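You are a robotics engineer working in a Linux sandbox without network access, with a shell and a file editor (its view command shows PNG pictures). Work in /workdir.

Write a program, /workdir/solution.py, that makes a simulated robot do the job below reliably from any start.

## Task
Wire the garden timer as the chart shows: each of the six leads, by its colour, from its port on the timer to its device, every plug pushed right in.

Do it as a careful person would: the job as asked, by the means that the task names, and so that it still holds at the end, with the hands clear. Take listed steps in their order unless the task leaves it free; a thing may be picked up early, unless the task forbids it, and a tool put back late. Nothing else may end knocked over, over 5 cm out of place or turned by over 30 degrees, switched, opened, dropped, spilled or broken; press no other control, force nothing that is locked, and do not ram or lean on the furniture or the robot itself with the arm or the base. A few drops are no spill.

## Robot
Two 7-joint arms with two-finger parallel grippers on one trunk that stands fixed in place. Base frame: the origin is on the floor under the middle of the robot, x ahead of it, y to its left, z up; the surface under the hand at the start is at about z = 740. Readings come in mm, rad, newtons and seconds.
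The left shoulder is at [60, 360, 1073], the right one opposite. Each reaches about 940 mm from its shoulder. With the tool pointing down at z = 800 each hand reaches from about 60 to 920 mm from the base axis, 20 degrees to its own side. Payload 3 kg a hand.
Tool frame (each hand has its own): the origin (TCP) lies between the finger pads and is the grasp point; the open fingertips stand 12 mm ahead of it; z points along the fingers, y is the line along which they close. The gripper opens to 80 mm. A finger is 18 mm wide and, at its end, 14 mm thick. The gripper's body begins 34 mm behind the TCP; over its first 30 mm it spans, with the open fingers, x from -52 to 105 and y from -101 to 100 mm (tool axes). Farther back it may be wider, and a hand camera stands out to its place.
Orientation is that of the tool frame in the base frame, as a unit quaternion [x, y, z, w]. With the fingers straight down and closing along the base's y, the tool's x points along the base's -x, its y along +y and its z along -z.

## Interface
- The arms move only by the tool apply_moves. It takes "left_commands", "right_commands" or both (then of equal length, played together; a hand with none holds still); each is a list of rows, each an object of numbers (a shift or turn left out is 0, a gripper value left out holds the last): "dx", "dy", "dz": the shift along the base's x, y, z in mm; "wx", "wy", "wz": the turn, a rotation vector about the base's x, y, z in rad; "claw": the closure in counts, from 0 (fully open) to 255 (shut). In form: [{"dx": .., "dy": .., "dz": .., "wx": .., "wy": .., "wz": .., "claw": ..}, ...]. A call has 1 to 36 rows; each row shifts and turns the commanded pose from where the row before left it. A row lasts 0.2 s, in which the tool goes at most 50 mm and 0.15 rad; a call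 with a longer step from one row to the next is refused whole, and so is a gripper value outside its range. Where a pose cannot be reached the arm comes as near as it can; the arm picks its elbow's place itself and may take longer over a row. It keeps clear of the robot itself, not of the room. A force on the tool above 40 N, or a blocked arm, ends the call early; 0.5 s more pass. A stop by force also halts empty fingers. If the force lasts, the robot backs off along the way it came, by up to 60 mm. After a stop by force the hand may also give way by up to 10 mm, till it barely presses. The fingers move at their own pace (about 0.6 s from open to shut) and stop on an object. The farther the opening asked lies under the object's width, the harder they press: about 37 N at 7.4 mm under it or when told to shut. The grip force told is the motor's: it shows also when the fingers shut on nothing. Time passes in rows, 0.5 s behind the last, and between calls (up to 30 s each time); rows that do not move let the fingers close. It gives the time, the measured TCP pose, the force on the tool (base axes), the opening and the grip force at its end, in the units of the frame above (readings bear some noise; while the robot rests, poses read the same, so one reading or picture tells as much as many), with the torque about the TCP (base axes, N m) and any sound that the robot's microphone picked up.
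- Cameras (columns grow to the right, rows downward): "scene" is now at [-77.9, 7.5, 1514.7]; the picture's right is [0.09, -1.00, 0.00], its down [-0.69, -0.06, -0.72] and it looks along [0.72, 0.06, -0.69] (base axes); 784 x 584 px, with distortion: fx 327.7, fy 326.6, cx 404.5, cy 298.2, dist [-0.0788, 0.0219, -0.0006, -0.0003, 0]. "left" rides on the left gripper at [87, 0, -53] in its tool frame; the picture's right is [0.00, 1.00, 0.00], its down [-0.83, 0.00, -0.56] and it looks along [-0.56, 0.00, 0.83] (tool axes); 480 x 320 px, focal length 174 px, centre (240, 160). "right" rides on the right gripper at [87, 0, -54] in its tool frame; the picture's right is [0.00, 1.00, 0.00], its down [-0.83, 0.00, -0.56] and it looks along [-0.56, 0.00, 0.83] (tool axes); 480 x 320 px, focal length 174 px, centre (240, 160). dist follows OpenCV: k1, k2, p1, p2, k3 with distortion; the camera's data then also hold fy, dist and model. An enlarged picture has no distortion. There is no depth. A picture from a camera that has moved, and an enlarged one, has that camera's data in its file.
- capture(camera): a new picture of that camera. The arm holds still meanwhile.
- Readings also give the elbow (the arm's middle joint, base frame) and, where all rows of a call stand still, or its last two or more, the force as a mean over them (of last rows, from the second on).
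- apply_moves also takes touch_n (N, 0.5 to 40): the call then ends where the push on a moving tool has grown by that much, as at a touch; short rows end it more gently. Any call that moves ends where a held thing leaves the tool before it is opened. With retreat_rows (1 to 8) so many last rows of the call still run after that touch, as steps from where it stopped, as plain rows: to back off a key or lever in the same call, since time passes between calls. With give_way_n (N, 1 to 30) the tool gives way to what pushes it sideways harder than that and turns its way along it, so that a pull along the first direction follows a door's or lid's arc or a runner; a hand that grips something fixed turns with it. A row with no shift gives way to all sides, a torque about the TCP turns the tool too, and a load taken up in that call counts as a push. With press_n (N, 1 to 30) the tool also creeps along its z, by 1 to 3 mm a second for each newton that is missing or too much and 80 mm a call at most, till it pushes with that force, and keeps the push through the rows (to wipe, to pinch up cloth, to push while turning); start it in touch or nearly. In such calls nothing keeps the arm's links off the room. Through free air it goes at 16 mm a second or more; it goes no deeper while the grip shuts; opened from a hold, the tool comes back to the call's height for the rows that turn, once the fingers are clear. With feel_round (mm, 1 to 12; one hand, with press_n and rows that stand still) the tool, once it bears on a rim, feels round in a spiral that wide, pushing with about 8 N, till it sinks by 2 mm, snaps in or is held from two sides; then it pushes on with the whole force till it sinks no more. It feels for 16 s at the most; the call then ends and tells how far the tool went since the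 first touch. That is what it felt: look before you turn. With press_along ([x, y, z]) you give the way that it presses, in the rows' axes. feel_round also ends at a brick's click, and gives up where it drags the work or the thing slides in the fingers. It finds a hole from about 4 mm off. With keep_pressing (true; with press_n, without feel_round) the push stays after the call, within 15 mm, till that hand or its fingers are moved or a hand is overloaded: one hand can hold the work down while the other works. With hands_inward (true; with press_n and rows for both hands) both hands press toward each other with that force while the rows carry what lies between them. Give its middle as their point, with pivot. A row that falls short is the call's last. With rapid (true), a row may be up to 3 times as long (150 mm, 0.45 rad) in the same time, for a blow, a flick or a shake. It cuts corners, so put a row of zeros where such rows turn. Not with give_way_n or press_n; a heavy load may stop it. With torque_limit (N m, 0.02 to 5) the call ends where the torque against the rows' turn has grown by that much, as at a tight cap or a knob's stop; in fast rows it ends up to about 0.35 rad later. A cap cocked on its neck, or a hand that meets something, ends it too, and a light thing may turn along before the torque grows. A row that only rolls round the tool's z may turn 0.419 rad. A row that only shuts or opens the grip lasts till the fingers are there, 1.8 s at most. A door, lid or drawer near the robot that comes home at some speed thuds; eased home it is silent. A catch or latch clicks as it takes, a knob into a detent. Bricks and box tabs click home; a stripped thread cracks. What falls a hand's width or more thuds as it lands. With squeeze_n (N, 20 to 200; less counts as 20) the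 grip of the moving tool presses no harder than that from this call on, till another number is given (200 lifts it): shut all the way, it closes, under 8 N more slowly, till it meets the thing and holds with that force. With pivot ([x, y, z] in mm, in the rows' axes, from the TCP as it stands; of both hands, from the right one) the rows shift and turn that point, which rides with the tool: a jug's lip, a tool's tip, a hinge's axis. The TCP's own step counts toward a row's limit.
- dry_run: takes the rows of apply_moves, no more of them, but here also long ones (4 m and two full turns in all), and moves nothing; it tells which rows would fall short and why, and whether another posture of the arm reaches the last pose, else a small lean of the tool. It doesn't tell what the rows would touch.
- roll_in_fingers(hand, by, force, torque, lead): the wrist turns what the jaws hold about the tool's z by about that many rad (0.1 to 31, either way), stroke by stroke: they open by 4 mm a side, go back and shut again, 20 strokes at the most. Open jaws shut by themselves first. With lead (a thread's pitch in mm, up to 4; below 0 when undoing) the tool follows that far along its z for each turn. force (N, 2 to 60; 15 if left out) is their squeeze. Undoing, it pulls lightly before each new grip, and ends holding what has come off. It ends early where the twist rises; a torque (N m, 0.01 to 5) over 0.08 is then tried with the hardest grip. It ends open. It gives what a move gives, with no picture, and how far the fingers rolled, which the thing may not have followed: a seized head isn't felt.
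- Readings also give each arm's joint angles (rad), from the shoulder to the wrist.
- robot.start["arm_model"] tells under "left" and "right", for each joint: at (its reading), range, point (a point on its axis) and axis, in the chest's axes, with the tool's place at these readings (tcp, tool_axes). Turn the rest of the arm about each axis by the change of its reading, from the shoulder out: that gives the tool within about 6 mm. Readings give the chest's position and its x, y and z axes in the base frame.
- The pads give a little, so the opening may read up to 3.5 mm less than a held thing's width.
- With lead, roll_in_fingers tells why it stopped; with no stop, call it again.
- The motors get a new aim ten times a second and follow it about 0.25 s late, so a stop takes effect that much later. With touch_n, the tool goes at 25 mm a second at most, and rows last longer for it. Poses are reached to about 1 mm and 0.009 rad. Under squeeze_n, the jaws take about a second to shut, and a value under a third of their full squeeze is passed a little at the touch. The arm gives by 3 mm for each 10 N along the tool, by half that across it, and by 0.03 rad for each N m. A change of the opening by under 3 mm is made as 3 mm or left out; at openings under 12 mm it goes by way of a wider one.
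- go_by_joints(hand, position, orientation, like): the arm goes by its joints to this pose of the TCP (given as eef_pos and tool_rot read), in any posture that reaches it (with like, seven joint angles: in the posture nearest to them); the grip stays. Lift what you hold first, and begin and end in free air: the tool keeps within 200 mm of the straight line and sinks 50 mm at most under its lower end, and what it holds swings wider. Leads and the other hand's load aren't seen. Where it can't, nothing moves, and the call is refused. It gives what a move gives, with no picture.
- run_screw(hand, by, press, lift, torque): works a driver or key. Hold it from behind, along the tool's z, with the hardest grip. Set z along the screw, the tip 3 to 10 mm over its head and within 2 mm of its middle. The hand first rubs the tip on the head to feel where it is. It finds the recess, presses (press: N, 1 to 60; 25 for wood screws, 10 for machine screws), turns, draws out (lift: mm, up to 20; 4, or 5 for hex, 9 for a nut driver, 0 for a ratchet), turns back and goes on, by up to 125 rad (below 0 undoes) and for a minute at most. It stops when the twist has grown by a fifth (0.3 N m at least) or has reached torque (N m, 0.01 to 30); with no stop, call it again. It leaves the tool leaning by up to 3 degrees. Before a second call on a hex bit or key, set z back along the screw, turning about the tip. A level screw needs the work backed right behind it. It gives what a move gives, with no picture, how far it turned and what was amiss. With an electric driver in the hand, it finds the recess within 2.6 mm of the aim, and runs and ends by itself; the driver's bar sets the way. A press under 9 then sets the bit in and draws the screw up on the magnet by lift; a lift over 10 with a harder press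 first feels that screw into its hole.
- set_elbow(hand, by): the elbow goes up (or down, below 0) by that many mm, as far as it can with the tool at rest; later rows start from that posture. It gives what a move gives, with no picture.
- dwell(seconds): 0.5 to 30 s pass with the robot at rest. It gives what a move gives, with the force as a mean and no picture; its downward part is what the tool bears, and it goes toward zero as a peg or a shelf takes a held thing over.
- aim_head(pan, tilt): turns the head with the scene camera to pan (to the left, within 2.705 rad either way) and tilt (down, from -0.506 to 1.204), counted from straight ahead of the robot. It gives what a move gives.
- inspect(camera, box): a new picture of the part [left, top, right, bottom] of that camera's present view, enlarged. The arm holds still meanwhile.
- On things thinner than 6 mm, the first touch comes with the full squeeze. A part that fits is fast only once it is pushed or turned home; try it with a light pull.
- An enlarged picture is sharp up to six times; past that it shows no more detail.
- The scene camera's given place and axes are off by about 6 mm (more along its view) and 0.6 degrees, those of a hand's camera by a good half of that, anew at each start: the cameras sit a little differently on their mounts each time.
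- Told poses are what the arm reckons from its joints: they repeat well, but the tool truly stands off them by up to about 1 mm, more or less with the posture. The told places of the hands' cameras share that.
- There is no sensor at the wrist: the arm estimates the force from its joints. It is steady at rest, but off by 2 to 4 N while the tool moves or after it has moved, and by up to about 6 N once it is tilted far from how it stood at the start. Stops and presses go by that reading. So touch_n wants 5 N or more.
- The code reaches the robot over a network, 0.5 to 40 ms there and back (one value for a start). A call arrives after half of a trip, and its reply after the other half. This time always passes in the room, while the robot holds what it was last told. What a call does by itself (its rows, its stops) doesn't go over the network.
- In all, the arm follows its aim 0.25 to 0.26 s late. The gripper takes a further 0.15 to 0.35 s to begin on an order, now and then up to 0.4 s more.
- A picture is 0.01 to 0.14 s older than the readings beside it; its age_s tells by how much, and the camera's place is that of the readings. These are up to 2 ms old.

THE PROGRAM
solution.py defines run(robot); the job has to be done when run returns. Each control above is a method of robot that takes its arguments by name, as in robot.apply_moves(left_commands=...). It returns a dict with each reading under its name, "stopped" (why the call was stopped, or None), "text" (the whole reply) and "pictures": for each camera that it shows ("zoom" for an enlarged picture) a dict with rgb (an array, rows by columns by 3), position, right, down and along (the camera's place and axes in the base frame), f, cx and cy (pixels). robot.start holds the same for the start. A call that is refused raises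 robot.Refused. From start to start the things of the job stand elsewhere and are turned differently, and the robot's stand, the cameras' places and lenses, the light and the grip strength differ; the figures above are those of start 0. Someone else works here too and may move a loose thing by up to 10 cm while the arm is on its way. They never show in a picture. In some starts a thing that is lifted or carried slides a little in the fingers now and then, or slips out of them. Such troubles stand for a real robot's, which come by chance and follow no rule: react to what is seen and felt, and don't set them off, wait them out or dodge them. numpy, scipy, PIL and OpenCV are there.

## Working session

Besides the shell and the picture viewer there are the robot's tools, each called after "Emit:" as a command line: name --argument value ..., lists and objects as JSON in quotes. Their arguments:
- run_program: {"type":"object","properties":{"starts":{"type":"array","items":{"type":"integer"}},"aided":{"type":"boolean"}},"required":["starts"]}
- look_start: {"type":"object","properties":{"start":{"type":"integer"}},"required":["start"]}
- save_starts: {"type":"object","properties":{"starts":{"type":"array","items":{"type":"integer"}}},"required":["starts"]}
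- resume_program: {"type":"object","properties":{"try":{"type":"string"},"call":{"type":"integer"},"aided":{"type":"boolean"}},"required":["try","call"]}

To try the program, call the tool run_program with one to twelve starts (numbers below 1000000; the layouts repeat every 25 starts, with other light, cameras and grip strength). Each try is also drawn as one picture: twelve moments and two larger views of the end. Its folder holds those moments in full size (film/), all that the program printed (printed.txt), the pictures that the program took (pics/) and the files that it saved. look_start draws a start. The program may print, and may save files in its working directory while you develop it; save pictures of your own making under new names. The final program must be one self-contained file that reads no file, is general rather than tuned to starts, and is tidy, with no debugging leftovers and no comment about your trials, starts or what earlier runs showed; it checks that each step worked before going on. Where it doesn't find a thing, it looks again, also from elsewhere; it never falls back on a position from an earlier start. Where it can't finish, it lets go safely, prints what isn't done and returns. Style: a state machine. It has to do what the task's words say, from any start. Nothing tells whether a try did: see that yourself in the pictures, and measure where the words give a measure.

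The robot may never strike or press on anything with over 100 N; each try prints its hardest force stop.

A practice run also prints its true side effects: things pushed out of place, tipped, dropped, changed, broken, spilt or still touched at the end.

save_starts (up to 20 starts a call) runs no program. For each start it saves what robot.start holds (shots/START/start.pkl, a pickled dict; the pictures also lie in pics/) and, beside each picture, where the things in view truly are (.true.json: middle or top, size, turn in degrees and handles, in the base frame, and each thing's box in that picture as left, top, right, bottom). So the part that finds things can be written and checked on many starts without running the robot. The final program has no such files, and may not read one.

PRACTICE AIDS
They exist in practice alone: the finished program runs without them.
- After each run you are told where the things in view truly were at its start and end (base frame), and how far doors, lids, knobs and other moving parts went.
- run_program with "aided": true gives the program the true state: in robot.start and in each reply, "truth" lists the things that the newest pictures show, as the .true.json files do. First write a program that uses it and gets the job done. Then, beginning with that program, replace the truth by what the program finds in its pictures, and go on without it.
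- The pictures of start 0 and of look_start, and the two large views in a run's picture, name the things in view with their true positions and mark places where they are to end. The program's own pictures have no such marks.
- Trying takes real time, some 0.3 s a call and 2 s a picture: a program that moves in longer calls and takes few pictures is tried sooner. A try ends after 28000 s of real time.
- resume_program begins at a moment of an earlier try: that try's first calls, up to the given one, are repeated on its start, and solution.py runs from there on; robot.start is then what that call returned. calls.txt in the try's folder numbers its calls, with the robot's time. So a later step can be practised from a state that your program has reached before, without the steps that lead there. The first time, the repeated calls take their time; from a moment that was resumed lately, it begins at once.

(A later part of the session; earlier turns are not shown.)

Emit:
run_program --starts '[50,51,52,53,54,55,56,57,58,59,60,61]'

```text
start 50: the program ran to its end; ended at 1584 s after 980 calls; force stops 1, the hardest at 40 N; side effects: none; picture: runs/032_start50/film.png
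truly, at the start (base frame, mm): green lead middle [658.0, -194.0, 742.0]; green plug middle [641.0, -27.0, 746.0], turned 174.0 degrees; green plug middle [677.0, -91.0, 746.0], turned -162.0 degrees; yellow lead middle [657.0, 251.0, 742.0]; yellow plug middle [638.0, 84.0, 746.0], turned 172.0 degrees; yellow plug middle [673.0, 148.0, 746.0], turned 175.0 degrees; red lead middle [720.0, 340.0, 742.0]; red plug middle [706.0, 173.0, 746.0], turned 177.0 degrees; red plug middle [739.0, 238.0, 746.0], turned 5.0 degrees; blue lead middle [593.0, -222.0, 742.0]; blue plug middle [569.0, -56.0, 746.0], turned 47.0 degrees; blue plug middle [606.0, -119.0, 746.0], turned 129.0 degrees; white lead middle [558.0, 270.0, 742.0]; white plug middle [596.0, 107.0, 746.0], turned -167.0 degrees; white plug middle [607.0, 179.0, 746.0], turned -165.0 degrees; black lead middle [697.0, -103.0, 746.0]
truly, at the end (base frame, mm): green lead middle [643.0, 272.0, 768.0]; green plug middle [762.0, 190.0, 787.0], turned 90.0 degrees; green plug middle [762.0, 347.0, 787.0], turned 85.0 degrees; yellow lead middle [657.0, 279.0, 769.0]; yellow plug middle [762.0, 425.0, 786.0], turned 92.0 degrees; yellow plug middle [762.0, 154.0, 787.0], turned -95.0 degrees; red lead middle [665.0, -31.0, 766.0]; red plug middle [762.0, 118.0, 787.0], turned 92.0 degrees; red plug middle [762.0, -147.0, 787.0], turned -90.0 degrees; blue lead middle [664.0, 207.0, 759.0]; blue plug middle [761.0, 82.0, 787.0], turned 88.0 degrees; blue plug middle [762.0, 269.0, 786.0], turned 86.0 degrees; white lead middle [649.0, -77.0, 760.0]; white plug middle [761.0, -225.0, 787.0], turned -94.0 degrees; white plug middle [762.0, 46.0, 787.0], turned -92.0 degrees; black lead middle [644.0, 15.0,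 774.0]
take: the fingers stand 0.0 mm apart on the black lead
take: the fingers stand 5.9 mm apart on the black lead
approach: the fingers have no room at the black lead
approach: the fingers have no room at the black lead
approach: the fingers have no room at the black lead
All twelve plugs are right in.
rounds 26 troubles 5 t 1584.4

start 51: the program ran to its end; ended at 1356 s after 928 calls; force stops 0; side effects: none; picture: runs/032_start51/film.png
truly, at the start (base frame, mm): green lead middle [622.0, -255.0, 745.0]; green plug middle [606.0, -91.0, 746.0], turned 21.0 degrees; green plug middle [646.0, -153.0, 746.0], turned -175.0 degrees; yellow lead middle [623.0, 128.0, 745.0]; yellow plug middle [570.0, -33.0, 746.0], turned 166.0 degrees; yellow plug middle [616.0, 27.0, 746.0], turned 170.0 degrees; red lead middle [659.0, 115.0, 744.0]; red plug middle [720.0, -40.0, 746.0], turned -156.0 degrees; red plug middle [721.0, 29.0, 746.0], turned -159.0 degrees; blue lead middle [588.0, -344.0, 744.0]; blue plug middle [582.0, -178.0, 746.0], turned -9.0 degrees; blue plug middle [618.0, -241.0, 746.0], turned -3.0 degrees; white lead middle [660.0, 109.0, 744.0]; white plug middle [643.0, -58.0, 746.0], turned 6.0 degrees; white plug middle [676.0, 8.0, 746.0], turned -6.0 degrees; black lead middle [637.0, -341.0, 742.0]
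truly, at the end (base frame, mm): green lead middle [643.0, 30.0, 759.0]; green plug middle [762.0, 147.0, 787.0], turned -87.0 degrees; green plug middle [761.0, -10.0, 787.0], turned 82.0 degrees; yellow lead middle [689.0, 80.0, 774.0]; yellow plug middle [761.0, -47.0, 787.0], turned -87.0 degrees; yellow plug middle [762.0, 224.0, 787.0], turned -92.0 degrees; red lead middle [668.0, -228.0, 766.0]; red plug middle [762.0, -83.0, 787.0], turned 91.0 degrees; red plug middle [761.0, -347.0, 786.0], turned 92.0 degrees; blue lead middle [639.0, -49.0, 762.0]; blue plug middle [762.0, 69.0, 787.0], turned -87.0 degrees; blue plug middle [762.0, -118.0, 787.0], turned -81.0 degrees; white lead middle [675.0, -293.0, 773.0]; white plug middle [761.0, -425.0, 786.0], turned -86.0 degrees; white plug middle [761.0, -154.0, 787.0], turned -97.0 degrees; black lead middle [645.0, -191.0, 758.0]
take: the fingers stand 0.0 mm apart on the yellow lead
All twelve plugs are right in.
rounds 24 troubles 1 t 1355.5

start 52: the program ran to its end; ended at 1479 s after 900 calls; force stops 0; side effects: none; picture: runs/032_start52/film.png
truly, at the start (base frame, mm): green lead middle [615.0, -331.0, 743.0]; green plug middle [641.0, -163.0, 746.0], turned -8.0 degrees; green plug middle [655.0, -239.0, 746.0], turned -8.0 degrees; yellow lead middle [593.0, 140.0, 742.0]; yellow plug middle [586.0, -28.0, 746.0], turned 175.0 degrees; yellow plug middle [616.0, 38.0, 746.0], turned 178.0 degrees; red lead middle [707.0, 185.0, 742.0]; red plug middle [724.0, 17.0, 746.0], turned -170.0 degrees; red plug middle [743.0, 89.0, 746.0], turned 18.0 degrees; blue lead middle [571.0, -354.0, 743.0]; blue plug middle [555.0, -189.0, 746.0], turned 3.0 degrees;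 blue plug middle [574.0, -250.0, 746.0], turned 13.0 degrees; white lead middle [646.0, 196.0, 742.0]; white plug middle [665.0, 30.0, 746.0], turned 63.0 degrees; white plug middle [685.0, 100.0, 746.0], turned -176.0 degrees; black lead middle [733.0, -311.0, 742.0]
truly, at the end (base frame, mm): green lead middle [639.0, 69.0, 770.0]; green plug middle [761.0, -10.0, 787.0], turned 90.0 degrees; green plug middle [762.0, 148.0, 787.0], turned -93.0 degrees; yellow lead middle [657.0, 83.0, 769.0]; yellow plug middle [762.0, 225.0, 787.0], turned 91.0 degrees; yellow plug middle [762.0, -46.0, 787.0], turned -90.0 degrees; red lead middle [661.0, -223.0, 767.0]; red plug middle [762.0, -82.0, 786.0], turned 93.0 degrees; red plug middle [762.0, -347.0, 787.0], turned 117.0 degrees; blue lead middle [660.0, -8.0, 757.0]; blue plug middle [761.0, -118.0, 787.0], turned 87.0 degrees; blue plug middle [761.0, 69.0, 787.0], turned 88.0 degrees; white lead middle [655.0, -277.0, 769.0]; white plug middle [762.0, -154.0, 787.0], turned 93.0 degrees; white plug middle [762.0, -424.0, 787.0], turned -94.0 degrees; black lead middle [651.0, -216.0, 767.0]
All twelve plugs are right in.
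rounds 22 troubles 0 t 1478.5

start 53: the program ran to its end; ended at 1541 s after 930 calls; force stops 0; side effects: none; picture: runs/032_start53/film.png
truly, at the start (base frame, mm): green lead middle [709.0, -293.0, 742.0]; green plug middle [680.0, -128.0, 746.0], turned 175.0 degrees; green plug middle [719.0, -189.0, 746.0], turned -178.0 degrees; yellow lead middle [539.0, 286.0, 740.0]; yellow plug middle [593.0, 127.0, 746.0], turned -155.0 degrees; yellow plug middle [596.0, 200.0, 746.0], turned -155.0 degrees; red lead middle [667.0, 252.0, 744.0]; red plug middle [708.0, 97.0, 746.0], turned -171.0 degrees; red plug middle [728.0, 167.0, 746.0], turned 13.0 degrees; blue lead middle [556.0, -245.0, 742.0]; blue plug middle [608.0, -86.0, 746.0], turned -23.0 degrees; blue plug middle [613.0, -159.0, 746.0], turned -21.0 degrees; white lead middle [684.0, 270.0, 742.0]; white plug middle [651.0, 106.0, 746.0], turned 171.0 degrees; white plug middle [691.0, 167.0, 746.0], turned 145.0 degrees; black lead middle [682.0, -145.0, 743.0]
truly, at the end (base frame, mm): green lead middle [644.0, 184.0, 769.0]; green plug middle [762.0, 90.0, 786.0], turned 89.0 degrees; green plug middle [762.0, 247.0, 787.0], turned 88.0 degrees; yellow lead middle [699.0, 179.0, 780.0]; yellow plug middle [762.0, 324.0, 787.0], turned -89.0 degrees; yellow plug middle [762.0, 54.0, 787.0], turned 85.0 degrees; red lead middle [677.0, -127.0, 764.0]; red plug middle [761.0, 17.0, 787.0], turned -108.0 degrees; red plug middle [762.0, -247.0, 787.0], turned 102.0 degrees; blue lead middle [644.0, 98.0, 763.0]; blue plug middle [762.0, -18.0, 787.0], turned -141.0 degrees; blue plug middle [762.0, 169.0, 787.0], turned -90.0 degrees; white lead middle [669.0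, -197.0, 767.0]; white plug middle [762.0, -55.0, 787.0], turned -101.0 degrees; white plug middle [762.0, -325.0, 787.0], turned 91.0 degrees; black lead middle [645.0, -113.0, 759.0]
All twelve plugs are right in.
rounds 24 troubles 0 t 1541.2

start 54: the program ran to its end; ended at 1528 s after 1029 calls; force stops 0; side effects: none; picture: runs/032_start54/film.png
truly, at the start (base frame, mm): green lead middle [679.0, -238.0, 747.0]; green plug middle [631.0, -73.0, 746.0], turned -163.0 degrees; green plug middle [666.0, -147.0, 746.0], turned -175.0 degrees; yellow lead middle [602.0, 232.0, 742.0]; yellow plug middle [590.0, 64.0, 746.0], turned 174.0 degrees; yellow plug middle [622.0, 129.0, 746.0], turned 176.0 degrees; red lead middle [711.0, 159.0, 742.0]; red plug middle [687.0, -7.0, 746.0], turned 173.0 degrees; red plug middle [724.0, 56.0, 746.0], turned 1.0 degrees; blue lead middle [569.0, -258.0, 742.0]; blue plug middle [551.0, -91.0, 746.0], turned 10.0 degrees; blue plug middle [585.0, -155.0, 746.0], turned 152.0 degrees; white lead middle [644.0, 232.0, 742.0]; white plug middle [645.0, 64.0, 746.0], turned -168.0 degrees; white plug middle [657.0, 136.0, 746.0], turned -165.0 degrees; black lead middle [705.0, -255.0, 742.0]
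truly, at the end (base frame, mm): green lead middle [666.0, 160.0, 765.0]; green plug middle [761.0, 40.0, 787.0], turned -95.0 degrees; green plug middle [762.0, 197.0, 786.0], turned 117.0 degrees; yellow lead middle [648.0, 151.0, 762.0]; yellow plug middle [762.0, 4.0, 787.0], turned -102.0 degrees; yellow plug middle [762.0, 275.0, 787.0], turned 103.0 degrees; red lead middle [673.0, -187.0, 762.0]; red plug middle [762.0, -33.0, 787.0], turned 92.0 degrees; red plug middle [762.0, -297.0, 787.0], turned 93.0 degrees; blue lead middle [640.0, 4.0, 757.0]; blue plug middle [762.0, 119.0, 787.0], turned -85.0 degrees; blue plug middle [762.0, -68.0, 787.0], turned 56.0 degrees; white lead middle [668.0, -252.0, 764.0]; white plug middle [761.0, -104.0, 786.0], turned -104.0 degrees; white plug middle [761.0, -375.0, 787.0], turned -95.0 degrees; black lead middle [680.0, -264.0, 758.0]
press_home: the fingers stand 2.1 mm apart behind RAIN
approach: the fingers have no room at the black lead
take: the fingers met something beside the green lead
approach: the fingers have no room at the black lead
draw_out: the green lead was held up
take: the fingers stand 6.6 mm apart on the green lead
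draw_out: the green lead was held up
draw_out: the fingers stand 0.0 mm apart on the green lead
All twelve plugs are right in.
rounds 28 troubles 8 t 1527.7

start 55: the program ran to its end; ended at 1505 s after 966 calls; force stops 0; side effects: none; picture: runs/032_start55/film.png
truly, at the start (base frame, mm): green lead middle [662.0, -256.0, 742.0]; green plug middle [652.0, -90.0, 746.0], turned 162.0 degrees; green plug middle [681.0, -152.0, 746.0], turned -2.0 degrees; yellow lead middle [581.0, 206.0, 742.0]; yellow plug middle [568.0, 38.0, 746.0], turned 172.0 degrees; yellow plug middle [601.0, 103.0, 746.0], turned 175.0 degrees; red lead middle [661.0, 183.0, 747.0]; red plug middle [728.0, 34.0, 746.0], turned -151.0 degrees; red plug middle [724.0, 107.0, 746.0], turned 32.0 degrees; blue lead middle [605.0, -330.0, 742.0]; blue plug middle [569.0, -163.0, 746.0], turned 17.0 degrees; blue plug middle [606.0, -233.0, 746.0], turned 16.0 degrees; white lead middle [682.0, 292.0, 742.0]; white plug middle [647.0, 128.0, 746.0], turned 173.0 degrees; white plug middle [688.0, 189.0, 746.0], turned 172.0 degrees; black lead middle [700.0, -168.0, 742.0]
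truly, at the end (base frame, mm): green lead middle [638.0, 159.0, 769.0]; green plug middle [762.0, 90.0, 787.0], turned 89.0 degrees; green plug middle [762.0, 247.0, 787.0], turned -94.0 degrees; yellow lead middle [649.0, 200.0, 760.0]; yellow plug middle [762.0, 54.0, 787.0], turned -94.0 degrees; yellow plug middle [762.0, 325.0, 787.0], turned -115.0 degrees; red lead middle [679.0, -122.0, 762.0]; red plug middle [761.0, 17.0, 787.0], turned -101.0 degrees; red plug middle [762.0, -247.0, 787.0], turned 94.0 degrees; blue lead middle [652.0, 95.0, 763.0]; blue plug middle [762.0, -18.0, 787.0], turned 60.0 degrees; blue plug middle [762.0, 169.0, 787.0], turned -91.0 degrees; white lead middle [685.0, -195.0, 772.0]; white plug middle [761.0, -325.0, 787.0], turned -97.0 degrees; white plug middle [761.0, -55.0, 787.0], turned 95.0 degrees; black lead middle [664.0, -73.0, 763.0]
take: the fingers stand 10.6 mm apart on the white lead
lay_out: the white lead was held up
The white plug doesn't go into SENSOR; it is taken anew.
All twelve plugs are right in.
rounds 25 troubles 2 t 1504.6

start 56: the program ran to its end; ended at 1474 s after 930 calls; force stops 0; side effects: none; picture: runs/032_start56/film.png
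truly, at the start (base frame, mm): green lead middle [665.0, -236.0, 744.0]; green plug middle [621.0, -73.0, 746.0], turned 12.0 degrees; green plug middle [665.0, -134.0, 746.0], turned 8.0 degrees; yellow lead middle [539.0, 200.0, 742.0]; yellow plug middle [567.0, 35.0, 746.0], turned -166.0 degrees; yellow plug middle [582.0, 106.0, 746.0], turned -166.0 degrees; red lead middle [718.0, 215.0, 742.0]; red plug middle [718.0, 47.0, 746.0], turned -178.0 degrees; red plug middle [745.0, 115.0, 746.0], turned 10.0 degrees; blue lead middle [579.0, -313.0, 742.0]; blue plug middle [578.0, -145.0, 746.0], turned 5.0 degrees; blue plug middle [606.0, -212.0, 746.0], turned 146.0 degrees; white lead middle [632.0, 183.0, 742.0]; white plug middle [658.0, 17.0, 746.0], turned -169.0 degrees; white plug middle [674.0, 88.0, 746.0], turned -170.0 degrees; black lead middle [695.0, -314.0, 742.0]
truly, at the end (base frame, mm): green lead middle [649.0, 120.0, 769.0]; green plug middle [762.0, 40.0, 787.0], turned 86.0 degrees; green plug middle [762.0, 197.0, 787.0], turned -89.0 degrees; yellow lead middle [650.0, 147.0, 771.0]; yellow plug middle [762.0, 4.0, 787.0], turned -94.0 degrees; yellow plug middle [762.0, 275.0, 787.0], turned -90.0 degrees; red lead middle [675.0, -180.0, 764.0]; red plug middle [762.0, -32.0, 787.0], turned 89.0 degrees; red plug middle [762.0, -297.0, 787.0], turned -95.0 degrees; blue lead middle [662.0, 57.0, 761.0]; blue plug middle [761.0, -68.0, 787.0], turned 89.0 degrees; blue plug middle [762.0, 119.0, 787.0], turned 91.0 degrees; white lead middle [658.0, -234.0, 765.0]; white plug middle [762.0, -104.0, 787.0], turned 91.0 degrees; white plug middle [762.0, -375.0, 787.0], turned 89.0 degrees; black lead middle [653.0, -139.0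, 761.0]
All twelve plugs are right in.
rounds 23 troubles 0 t 1474.2

start 57: the program ran to its end; ended at 1540 s after 927 calls; force stops 0; side effects: none; picture: runs/032_start57/film.png
truly, at the start (base frame, mm): green lead middle [652.0, -214.0, 742.0]; green plug middle [620.0, -49.0, 746.0], turned 177.0 degrees; green plug middle [660.0, -110.0, 746.0], turned -177.0 degrees; yellow lead middle [603.0, 282.0, 742.0]; yellow plug middle [575.0, 116.0, 746.0], turned 166.0 degrees; yellow plug middle [613.0, 178.0, 746.0], turned 176.0 degrees; red lead middle [697.0, 243.0, 743.0]; red plug middle [724.0, 87.0, 746.0], turned 26.0 degrees; red plug middle [742.0, 139.0, 746.0], turned -178.0 degrees; blue lead middle [572.0, -232.0, 742.0]; blue plug middle [574.0, -64.0, 746.0], turned 4.0 degrees; blue plug middle [600.0, -132.0, 746.0], turned 145.0 degrees; white lead middle [656.0, 192.0, 743.0]; white plug middle [653.0, 18.0, 746.0], turned -180.0 degrees; white plug middle [683.0, 101.0, 746.0], turned -179.0 degrees; black lead middle [710.0, -251.0, 742.0]
truly, at the end (base frame, mm): green lead middle [645.0, 181.0, 765.0]; green plug middle [762.0, 90.0, 787.0], turned 90.0 degrees; green plug middle [762.0, 247.0, 787.0], turned 90.0 degrees; yellow lead middle [677.0, 175.0, 764.0]; yellow plug middle [762.0, 325.0, 787.0], turned 91.0 degrees; yellow plug middle [762.0, 54.0, 787.0], turned 93.0 degrees; red lead middle [665.0, -129.0, 764.0]; red plug middle [762.0, 18.0, 787.0], turned 92.0 degrees; red plug middle [762.0, -247.0, 787.0], turned 90.0 degrees; blue lead middle [666.0, 117.0, 759.0]; blue plug middle [762.0, -18.0, 787.0], turned 88.0 degrees; blue plug middle [762.0, 169.0, 787.0], turned 91.0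 degrees; white lead middle [664.0, -180.0, 765.0]; white plug middle [761.0, -54.0, 786.0], turned 91.0 degrees; white plug middle [762.0, -325.0, 786.0], turned -92.0 degrees; black lead middle [650.0, -88.0, 759.0]
lay_out: the blue lead was held up
All twelve plugs are right in.
rounds 24 troubles 1 t 1539.9

start 58: the program ran to its end; ended at 3117 s after 2054 calls; force stops 1, the hardest at 40 N; side effects: none; picture: runs/032_start58/film.png
truly, at the start (base frame, mm): green lead middle [647.0, -284.0, 742.0]; green plug middle [644.0, -116.0, 746.0], turned 167.0 degrees; green plug middle [673.0, -183.0, 746.0], turned 173.0 degrees; yellow lead middle [521.0, 153.0, 732.0]; yellow plug middle [576.0, -4.0, 746.0], turned -154.0 degrees; yellow plug middle [577.0, 69.0, 746.0], turned -154.0 degrees; red lead middle [707.0, 233.0, 742.0]; red plug middle [707.0, 66.0, 746.0], turned -177.0 degrees; red plug middle [734.0, 133.0, 746.0], turned 10.0 degrees; blue lead middle [548.0, -356.0, 742.0]; blue plug middle [573.0, -190.0, 746.0], turned -13.0 degrees; blue plug middle [590.0, -261.0, 746.0], turned -13.0 degrees; white lead middle [652.0, 166.0, 742.0]; white plug middle [624.0, 0.0, 746.0], turned 165.0 degrees; white plug middle [662.0, 62.0, 746.0], turned 176.0 degrees; black lead middle [710.0, -173.0, 742.0]
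truly, at the end (base frame, mm): green lead middle [645.0, 136.0, 768.0]; green plug middle [762.0, 40.0, 787.0], turned 88.0 degrees; green plug middle [762.0, 197.0, 787.0], turned -90.0 degrees; yellow lead middle [655.0, 162.0, 760.0]; yellow plug middle [762.0, 4.0, 787.0], turned -97.0 degrees; yellow plug middle [761.0, 275.0, 787.0], turned -90.0 degrees; red lead middle [714.0, -184.0, 769.0]; red plug middle [762.0, -33.0, 787.0], turned 93.0 degrees; red plug middle [762.0, -297.0, 787.0], turned -88.0 degrees; blue lead middle [691.0, -51.0, 764.0]; blue plug middle [761.0, 118.0, 787.0], turned -84.0 degrees; blue plug middle [761.0, -69.0, 787.0], turned -79.0 degrees; white lead middle [696.0, -232.0, 767.0]; white plug middle [761.0, -104.0, 787.0], turned 61.0 degrees; white plug middle [761.0, -375.0, 787.0], turned 92.0 degrees; black lead middle [665.0, -186.0, 793.0]
approach: the fingers have no room at the black lead
approach: the fingers have no room at the black lead
take: the fingers stand 0.0 mm apart on the black lead
haul_in: the black lead was held up
haul_in: the black lead was held up
draw_out: the black lead was held up
draw_out: the black lead was held up
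approach: the fingers have no room at the black lead
draw_out: the white lead was held up
haul_in: the black lead was held up
take: the fingers stand 0.0 mm apart on the black lead
draw_out: the black lead was held up
draw_out: the black lead was held up
draw_out: the black lead was held up
draw_out: the black lead was held up
draw_out: the black lead was held up
draw_out: the black lead was held up
draw_out: the black lead was held up
draw_out: the black lead was held up
draw_out: the black lead was held up
draw_out: the black lead was held up
draw_out: the black lead was held up
take: the fingers stand 0.0 mm apart on the black lead
draw_out: the black lead was held up
draw_out: the black lead was held up
draw_out: the black lead was held up
draw_out: the black lead was held up
draw_out: the black lead was held up
draw_out: the black lead was held up
draw_out: the black lead was held up
take: the fingers stand 0.0 mm apart on the black lead
draw_out: the black lead was held up
draw_out: the black lead was held up
take: the fingers stand 0.0 mm apart on the black lead
draw_out: the black lead was held up
draw_out: the black lead was held up
draw_out: the black lead was held up
No plug is seen in 24 V.
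All twelve plugs are right in.
rounds 61 troubles 37 t 3117.1

start 59: the program ran to its end; ended at 1511 s after 932 calls; force stops 0; side effects: none; picture: runs/032_start59/film.png
truly, at the start (base frame, mm): green lead middle [619.0, -195.0, 742.0]; green plug middle [646.0, -29.0, 746.0], turned 156.0 degrees; green plug middle [662.0, -100.0, 746.0], turned 163.0 degrees; yellow lead middle [598.0, 314.0, 744.0]; yellow plug middle [595.0, 146.0, 746.0], turned -175.0 degrees; yellow plug middle [618.0, 212.0, 746.0], turned -174.0 degrees; red lead middle [716.0, 222.0, 742.0]; red plug middle [718.0, 55.0, 746.0], turned -178.0 degrees; red plug middle [745.0, 123.0, 746.0], turned 10.0 degrees; blue lead middle [539.0, -248.0, 742.0]; blue plug middle [562.0, -82.0, 746.0], turned -13.0 degrees; blue plug middle [580.0, -152.0, 746.0], turned -13.0 degrees; white lead middle [634.0, 310.0, 742.0]; white plug middle [662.0, 147.0, 746.0], turned 9.0 degrees; white plug middle [675.0, 215.0, 746.0], turned -172.0 degrees; black lead middle [680.0, -213.0, 742.0]
truly, at the end (base frame, mm): green lead middle [648.0, 151.0, 784.0]; green plug middle [762.0, 247.0, 787.0], turned -89.0 degrees; green plug middle [762.0, 90.0, 787.0], turned -92.0 degrees; yellow lead middle [658.0, 181.0, 771.0]; yellow plug middle [762.0, 324.0, 787.0], turned 92.0 degrees; yellow plug middle [761.0, 54.0, 787.0], turned -97.0 degrees; red lead middle [664.0, -124.0, 766.0]; red plug middle [762.0, 17.0, 787.0], turned 92.0 degrees; red plug middle [762.0, -247.0, 787.0], turned 93.0 degrees; blue lead middle [653.0, 85.0, 767.0]; blue plug middle [762.0, -18.0, 787.0], turned -91.0 degrees; blue plug middle [762.0, 168.0, 787.0], turned -89.0 degrees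; white lead middle [662.0, -193.0, 765.0]; white plug middle [762.0, -55.0, 787.0], turned 92.0 degrees; white plug middle [762.0, -325.0, 787.0], turned 90.0 degrees; black lead middle [638.0, -127.0, 769.0]
The green plug doesn't go into ZONE 1; it is taken anew.
All twelve plugs are right in.
rounds 23 troubles 0 t 1511.2

start 60: the program ran to its end; ended at 1544 s after 959 calls; force stops 0; side effects: none; picture: runs/032_start60/film.png
truly, at the start (base frame, mm): green lead middle [641.0, -215.0, 742.0]; green plug middle [641.0, -42.0, 746.0], turned 173.0 degrees; green plug middle [656.0, -121.0, 746.0], turned 177.0 degrees; yellow lead middle [574.0, 302.0, 742.0]; yellow plug middle [550.0, 136.0, 746.0], turned 177.0 degrees; yellow plug middle [587.0, 199.0, 746.0], turned -180.0 degrees; red lead middle [684.0, 240.0, 742.0]; red plug middle [713.0, 74.0, 746.0], turned -167.0 degrees; red plug middle [728.0, 146.0, 746.0], turned 23.0 degrees; blue lead middle [594.0, -138.0, 742.0]; blue plug middle [573.0, 28.0, 746.0], turned 44.0 degrees; blue plug middle [608.0, -36.0, 746.0], turned 128.0 degrees; white lead middle [630.0, 208.0, 742.0]; white plug middle [648.0, 41.0, 746.0], turned 148.0 degrees; white plug middle [668.0, 112.0, 746.0], turned -173.0 degrees; black lead middle [737.0, -175.0, 748.0]
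truly, at the end (base frame, mm): green lead middle [641.0, 221.0, 768.0]; green plug middle [762.0, 140.0, 787.0], turned 89.0 degrees; green plug middle [762.0, 297.0, 786.0], turned -84.0 degrees; yellow lead middle [646.0, 233.0, 766.0]; yellow plug middle [762.0, 104.0, 787.0], turned -100.0 degrees; yellow plug middle [762.0, 375.0, 787.0], turned -95.0 degrees; red lead middle [651.0, -76.0, 758.0]; red plug middle [762.0, 68.0, 787.0], turned -48.0 degrees; red plug middle [762.0, -197.0, 787.0], turned -77.0 degrees; blue lead middle [660.0, 154.0, 760.0]; blue plug middle [762.0, 32.0, 787.0], turned 89.0 degrees; blue plug middle [762.0, 219.0, 787.0], turned 90.0 degrees; white lead middle [671.0, -151.0, 769.0]; white plug middle [762.0, -4.0, 787.0], turned 89.0 degrees; white plug middle [761.0, -275.0, 786.0], turned 91.0 degrees; black lead middle [651.0, -36.0, 760.0]
All twelve plugs are right in.
rounds 24 troubles 0 t 1543.9

start 61: the program ran to its end; ended at 1579 s after 994 calls; force stops 0; side effects: none; picture: runs/032_start61/film.png
truly, at the start (base frame, mm): green lead middle [646.0, -384.0, 743.0]; green plug middle [636.0, -214.0, 746.0], turned 2.0 degrees; green plug middle [667.0, -286.0, 746.0], turned -5.0 degrees; yellow lead middle [524.0, 131.0, 733.0]; yellow plug middle [555.0, -33.0, 746.0], turned -165.0 degrees; yellow plug middle [570.0, 41.0, 746.0], turned -162.0 degrees; red lead middle [680.0, 25.0, 742.0]; red plug middle [625.0, -133.0, 746.0], turned 161.0 degrees; red plug middle [673.0, -78.0, 746.0], turned -12.0 degrees; blue lead middle [619.0, -400.0, 743.0]; blue plug middle [565.0, -237.0, 746.0], turned 19.0 degrees; blue plug middle [612.0, -302.0, 746.0], turned -163.0 degrees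; white lead middle [578.0, 108.0, 742.0]; white plug middle [620.0, -54.0, 746.0], turned 29.0 degrees; white plug middle [630.0, 18.0, 746.0], turned -165.0 degrees; black lead middle [713.0, -330.0, 742.0]
truly, at the end (base frame, mm): green lead middle [660.0, 93.0, 761.0]; green plug middle [762.0, -10.0, 787.0], turned -87.0 degrees; green plug middle [762.0, 147.0, 787.0], turned -90.0 degrees; yellow lead middle [668.0, 81.0, 760.0]; yellow plug middle [762.0, 225.0, 787.0], turned -90.0 degrees; yellow plug middle [761.0, -46.0, 787.0], turned -94.0 degrees; red lead middle [670.0, -214.0, 766.0]; red plug middle [762.0, -82.0, 787.0], turned 91.0 degrees; red plug middle [762.0, -347.0, 787.0], turned 90.0 degrees; blue lead middle [646.0, -62.0, 761.0]; blue plug middle [761.0, 69.0, 787.0], turned -89.0 degrees; blue plug middle [762.0, -118.0, 787.0], turned 80.0 degrees; white lead middle [699.0, -285.0, 774.0]; white plug middle [762.0, -154.0, 787.0], turned 91.0 degrees; white plug middle [762.0, -425.0, 787.0], turned 88.0 degrees; black lead middle [657.0, -179.0, 762.0]
The white plug doesn't go into RAIN; it is taken anew.
approach: the white plug isn't seen where it was
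take: the fingers met something beside the white lead
All twelve plugs are right in.
rounds 24 troubles 2 t 1579.3
```

```bash
cd /workdir && dev/brief.sh 032_start58 | cut -c1-175 | sed 's/the black lead was held up/HELD/' | sed -n 9,70p; grep -h -B2 -A1 'stopped:' runs/032_start58/log.txt runs/032_start50/log.txt | cut -c1-200
```

```text
#272 R7 in 4 yel54:-2.4 blue->ZONE 4 right 1.0/0.7 direct [-187,-215,14,76,16,0] ~0.7d P(-1.9,24)0.94/-3.4 H(-2.1,31)
#321 R8 in 5 blu-18:-2.8 blue->BEANS right 0.8/0.8 direct [-208,-93,14,-18,22,0] ~0.8d P(-3.4,28)0.89/2.4 H(-0.3,31)
#369 R9 in 6 blu169:-2.8 black->24 V right 13.0/1.7 direct [-115,34,14,101,0,-7] ~1.8d P(-2.0,21)0.62/-2.3 H(-1.5,32)
#418 R10 in 7 yel325:-2.8 bla-169:-2.8 black->POWER right 20.5/12.0 CABLE [-82,-212,51,-54,0,0] !approach:the fingers have no room at the black lead
#441 R11 in 7  black->POWER right 27.5/19.0 CABLE [-102,-105,36,174,0,0] !approach:the fingers have no room at the black lead
#464 R12 in 7  black->POWER right 34.4/21.9 CABLE [-92,-107,39,168,0,0] ~22.3C !take:the fingers stand 0.0 mm apart on the black lead
#491 R13 in 7  black->POWER right 35.2/18.7 CABLE [-103,-103,31,162,0,0] ~22.6C haul_in !haul_in:HELD
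#521 R14 in 7  black->POWER right 32.2/19.7 CABLE [-109,-106,32,162,0,0] ~15.9C haul_in !haul_in:HELD
#551 R15 in 7 blu-18:0.54/-2.6 black->POWER right 16.9/10.9 CABLE [-69,-133,51,77,0,0] ~9.7C !draw_out:HELD
#581 R16 in 7 bla-169:-1.3 black->POWER right 24.9/18.9 CABLE [-64,-114,41,95,0,0] ~8.5C !draw_out:HELD
#611 R17 in 7  black->POWER right 33.2/19.2 CABLE [-64,-119,36,107,0,0] !approach:the fingers have no room at the black lead
#634 R18 in 7  white->None left 8.2/3.2 BEND [-139,297,12,-112,0,0] ~2.5B !draw_out:the white lead was held up
#664 R19 in 7 yel325:0.8/-2.0 white->None left 8.1/3.1 BEND [-145,262,12,-88,0,0] ~3.1B lay_out
#698 R20 in 7  white->RAIN left 3.0/1.1 direct [-72,490,14,7,16,0] ~0.9d P(-0.9,22)0.65/-1.7 H(0.4,33)
#749 R21 in 8 blu-18:-1.7 whi-54:0.83/-2.4 white->SENSOR left 3.3/3.3 RELAY [-137,361,14,71,22,0] ~3.4R lay_down
#779 R22 in 8 whi-54:0.78/-3.3 white->SENSOR right 0.9/0.9 direct [-123,217,14,32,16,0] ~0.9d P(-1.1,23)0.73/5.2 H(-0.3,31)
#829 R23 in 9 whi-325:-1.4 green->None right 6.7/1.7 BEND [-141,-340,12,171,0,0] ~1.8B lay_out
#862 R24 in 9 whi-54:0.88/-2.2 green->ZONE 1 right 2.7/0.8 direct [-84,-459,14,-31,16,0] ~0.8d P(-1.4,23)0.97/1.0 H(-0.9,33)
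#914 R25 in 10 gre90:-2.8 whi-54:0.79/-3.6 green->LAWN right 3.2/3.2 RELAY [-137,-329,14,-87,16,0] ~3.6R lay_down
#945 R26 in 10  green->LAWN left 0.8/0.8 direct [-159,-10,14,-0,16,0] ~0.8d P(-1.6,23)0.98/-1.6 H(-0.9,32)
#993 R27 in 11 gre247:-3.0 whi-54:0.8/-2.0 black->POWER right 34.6/18.1 CABLE [-107,-109,56,30,0,0] ~19.7C haul_in !haul_in:HELD
#1023 R28 in 11 whi-54:0.8/-3.1 black->POWER right 22.7/12.7 CABLE [-87,-126,55,-13,8,0] ~14.8C !take:the fingers stand 0.0 mm apart on the black lead
#1050 R29 in 11  black->POWER right 35.1/13.1 CABLE [-66,-130,32,106,0,0] ~10.0C !draw_out:HELD
#1080 R30 in 11 bla-169:-0.2 black->POWER right 15.4/9.4 CABLE [-54,-159,33,148,0,0] ~8.6C !draw_out:HELD
#1110 R31 in 11  black->POWER right 18.6/8.6 CABLE [-52,-157,33,148,0,0] ~8.7C !draw_out:HELD
#1140 R32 in 11 whi-54:0.77/-2.1 bla-169:0.6 black->POWER right 26.7/8.7 CABLE [-54,-157,35,148,0,0] ~8.6C !draw_out:HELD
#1170 R33 in 11 whi-54:0.74/-3.3 black->POWER right 26.1/8.1 CABLE [-51,-156,33,148,0,0] ~9.6C !draw_out:HELD
#1200 R34 in 11 bla-169:1.3 black->24 V right 0.0/0.0 direct [-46,-169,52,0,16,0] reach_tail H(-0.1,33)
#1227 R35 in 11 bla-169:-1.5 black->POWER right 14.2/8.2 CABLE [-53,-158,35,148,0,0] ~8.3C !draw_out:HELD
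#1257 R36 in 11 red18:-2.0 whi-325:-2.1 black->POWER right 14.6/8.6 CABLE [-70,-131,40,123,0,0] ~9.0C !draw_out:HELD
#1287 R37 in 11 whi-54:0.85/-2.5 black->POWER right 18.0/8.0 CABLE [-53,-157,35,147,0,0] ~7.6C !draw_out:HELD
#1317 R38 in 11  black->POWER right 22.5/8.5 CABLE [-50,-158,33,-22,0,0] ~6.6C !draw_out:HELD
#1347 R39 in 11  black->POWER right 27.4/9.4 CABLE [-56,-158,39,145,0,0] ~8.8C !draw_out:HELD
#1377 R40 in 11 blu169:-2.0 bla-169:-0.7 black->POWER right 30.3/8.3 CABLE [-52,-159,35,-22,0,0] ~7.6C !draw_out:HELD
#1407 R41 in 11  black->POWER right 21.3/11.3 CABLE [-75,-135,49,97,0,0] ~11.5C !take:the fingers stand 0.0 mm apart on the black lead
#1434 R42 in 11 whi-54:0.31/2.7 black->POWER right 20.9/10.9 CABLE [-74,-134,47,-82,8,0] ~9.2C !draw_out:HELD
#1464 R43 in 11 whi-54:0.35/1.5 bla-169:0.1 black->POWER right 29.5/11.5 CABLE [-70,-146,38,97,0,0] ~9.8C !draw_out:HELD
#1494 R44 in 11 whi-54:0.37/1.6 black->POWER right 24.9/10.9 CABLE [-72,-131,49,85,0,0] ~8.7C !draw_out:HELD
#1524 R45 in 11 whi-54:0.51/-1.4 bla-169:1.1 black->24 V right 0.0/0.0 direct [-46,-169,52,0,16,0] reach_tail H(-0.4,31)
#1551 R46 in 11 whi-54:0.39/0.7 bla-169:-1.6 black->POWER right 13.8/7.8 CABLE [-60,-159,41,156,0,0] ~6.4C !draw_out:HELD
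#1581 R47 in 11 blu169:-2.7 whi-54:0.42/0.2 black->POWER right 18.2/8.2 CABLE [-62,-160,42,156,0,0] ~6.6C !draw_out:HELD
#1611 R48 in 11 whi-54:0.37/1.8 black->POWER right 23.9/9.9 CABLE [-68,-162,49,150,0,0] ~7.9C !draw_out:HELD
#1641 R49 in 11 whi-54:0.37/2.5 bla-169:-0.9 black->POWER right 15.0/9.0 CABLE [-79,-135,46,120,0,0] ~10.1C !draw_out:HELD
#1671 R50 in 11 whi-54:0.37/1.4 black->POWER right 20.9/10.9 CABLE [-75,-135,36,100,0,0] ~14.3C !take:the fingers stand 0.0 mm apart on the black lead
#1698 R51 in 11 whi-54:0.37/1.6 black->POWER right 20.5/10.5 CABLE [-77,-135,37,100,0,0] ~7.6C !draw_out:HELD
#1728 R52 in 11 whi-54:0.39/0.6 black->POWER right 24.0/14.0 CABLE [-80,-116,44,76,0,0] ~7.6C !draw_out:HELD
#1758 R53 in 11 whi-54:0.39/1.2 black->POWER right 27.7/9.7 CABLE [-80,-135,47,106,0,0] ~11.9C !take:the fingers stand 0.0 mm apart on the black lead
#1785 R54 in 11 whi-54:0.27/4.2 black->POWER right 27.2/9.2 CABLE [-66,-162,47,146,0,0] ~7.3C !draw_out:HELD
#1815 R55 in 11 whi-54:0.29/3.5 bla-169:0.7 black->POWER right 23.3/13.3 CABLE [-76,-102,34,75,0,0] ~8.5C !draw_out:HELD
#1845 R56 in 11 blu169:-2.0 whi-54:0.34/2.8 black->POWER right 29.8/7.8 CABLE [-63,-159,42,158,0,0] ~6.3C !draw_out:HELD
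#1875 R57 in 11 whi-54:0.37/2.4 bla-169:3.6 black->POWER right 27.4/18.9 CABLE [-88,-102,41,84,0,0] ~18.5C haul_in
#1904 R58 in 10 whi-54:0.43/0.6 bla-169:0.0/3.0 black->None right 9.8/4.8 BEND [-95,-146,12,46,0,0] ~4.8B lay_out
#1939 R59 in 10 blu-18:-2.5 whi-54:0.46/-1.4 black->24 V right 2.3/0.8 direct [-56,-482,14,-17,16,0] ~0.8d P(-2.0,24)0.25/2.2 H(-0.6,31)
#1986 R60 in 11 whi-54:0.7/-2.3 bla-169:-2.3 black->POWER right 0.7/0.7 direct [-124,-517,14,-100,16,0] ~0.7d P(-1.8,24)0.32/1.2 H(-0.8,33)
#2038 R61 in 12 bla-90:-2.6 
#1539 t2335 0s choose black->24 V right cost 0.0/0.0 direct [-46.4, -169.0, 52.8, 0.0, 16.0, 0.0] cover bla<red2,whi1,blu1 
#1539 t2343 3s reach_tail [-46.0, -168.5, 52.4, -0.2, 16.0, -0.2] gap 18.1 F [2.2, -0.6, 2.2]  
      stopped: stopped in row 5 (right hand): the force on the tool passed its limit at 40 N (the reading
#1541 t2354 17s press_home [-40.9, -167.8, 51.2, -0.0, 14.7, -0.2] gap 6.8 F [-7.4, -0.6, 0.3] (4.6,-2) (4.2,15) (2.3,27) W (-0.3,-1) (-0.2,22) (-0.4,31) 
--
#464 t744 0s choose black->24 V right cost 20.9/10.8 RELAY [-39.6, -106.4, 18.4, 67.2, 0.0, -18.0] plug [-34.7, -105.2, 6.0] h67 p0 s0.70 cover gre<bla1,whi2,red2 yel<blu2 bla<whi3,gre1,red2,blu1 
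#464 t753 5s approach black->24 V right cost 30.1/9.2 RELAY [-39.7, -107.0, 18.4, 66.4, -0.4, -18.0] plug [-35.1, -105.8, 6.8] h66 p-0 s0.95 
      stopped: stopped in row 1 (right hand): the force on the tool passed its limit at 40 N (the reading
#470 t763 11s take [-40.3, -105.8, 23.2, 66.5, 0.0, -18.0] gap 5.9 F [0.7, -2.0, 2.0]  !!! the fingers stand 5.9 mm apart on the black lead
```

```bash
cd /workdir/dev && python3 - <<'E'
import cv2,numpy as np
d='/workdir/runs/032_start58/'
def c(n): 
    i=cv2.imread(d+n)[:,400:950]; i=cv2.resize(i,None,fx=1.2,fy=1.2); cv2.putText(i,n,(3,380),0,0.6,(255,0,255),2); return i
ims=[c(f'top{n:02d}.jpg') for n in (9,10,13,15,27,33)]
cv2.imwrite('v/a.png',np.vstack([np.hstack(ims[i:i+2]) for i in (0,2,4)]))
E
grep -E 'survey R(9|10|11|15|27|33) ' /workdir/runs/032_start58/log.txt | sed 's/.*survey//; s/ in .*|/ /' | cut -c1-220;  grep -A1 -E 'survey R(9) ' /workdir/runs/032_start58/log.txt | tail -1 | cut -c1-250
```

```text
 R9  gre(-103,-133,6 h86 0.84) gre(-132,-65,6 h86 0.58) whi(-152,50,6 h-95 0.82) whi(-114,112,6 h-95 0.57) bla(-115,37,6 h101 0.77) bla(-69,-20,6 h102 0.70) 
 R10  gre(-131,-66,6 h86 0.54) whi(-152,50,6 h-95 0.82) whi(-114,112,6 h-95 0.63) bla(-69,-21,6 h100 0.56) 
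 R11  gre(-131,-66,6 h85 0.52) whi(-152,50,6 h-95 0.83) whi(-114,112,6 h-95 0.63) bla(-69,-21,6 h101 0.58) 
 R15  gre(-122,-133,6 h93 0.80) gre(-136,-66,6 h89 0.69) whi(-152,50,6 h-94 0.81) whi(-114,112,6 h-95 0.65) bla(-70,-7,6 h102 0.72) 
 R27  bla(-70,-7,6 h102 0.72) 
 R33  bla(-70,-7,6 h100 0.66) 
#383 t564 0s choose black->24 V right cost 13.0/1.7 direct [-115.7, 34.2, 14.7, 101.4, 0.0, -7.0] plug [-115.3, 37.4, 6.0] h101 p0 s0.77 cover gre<red2 whi<blu2,yel3 bla<red2,blu2 
```

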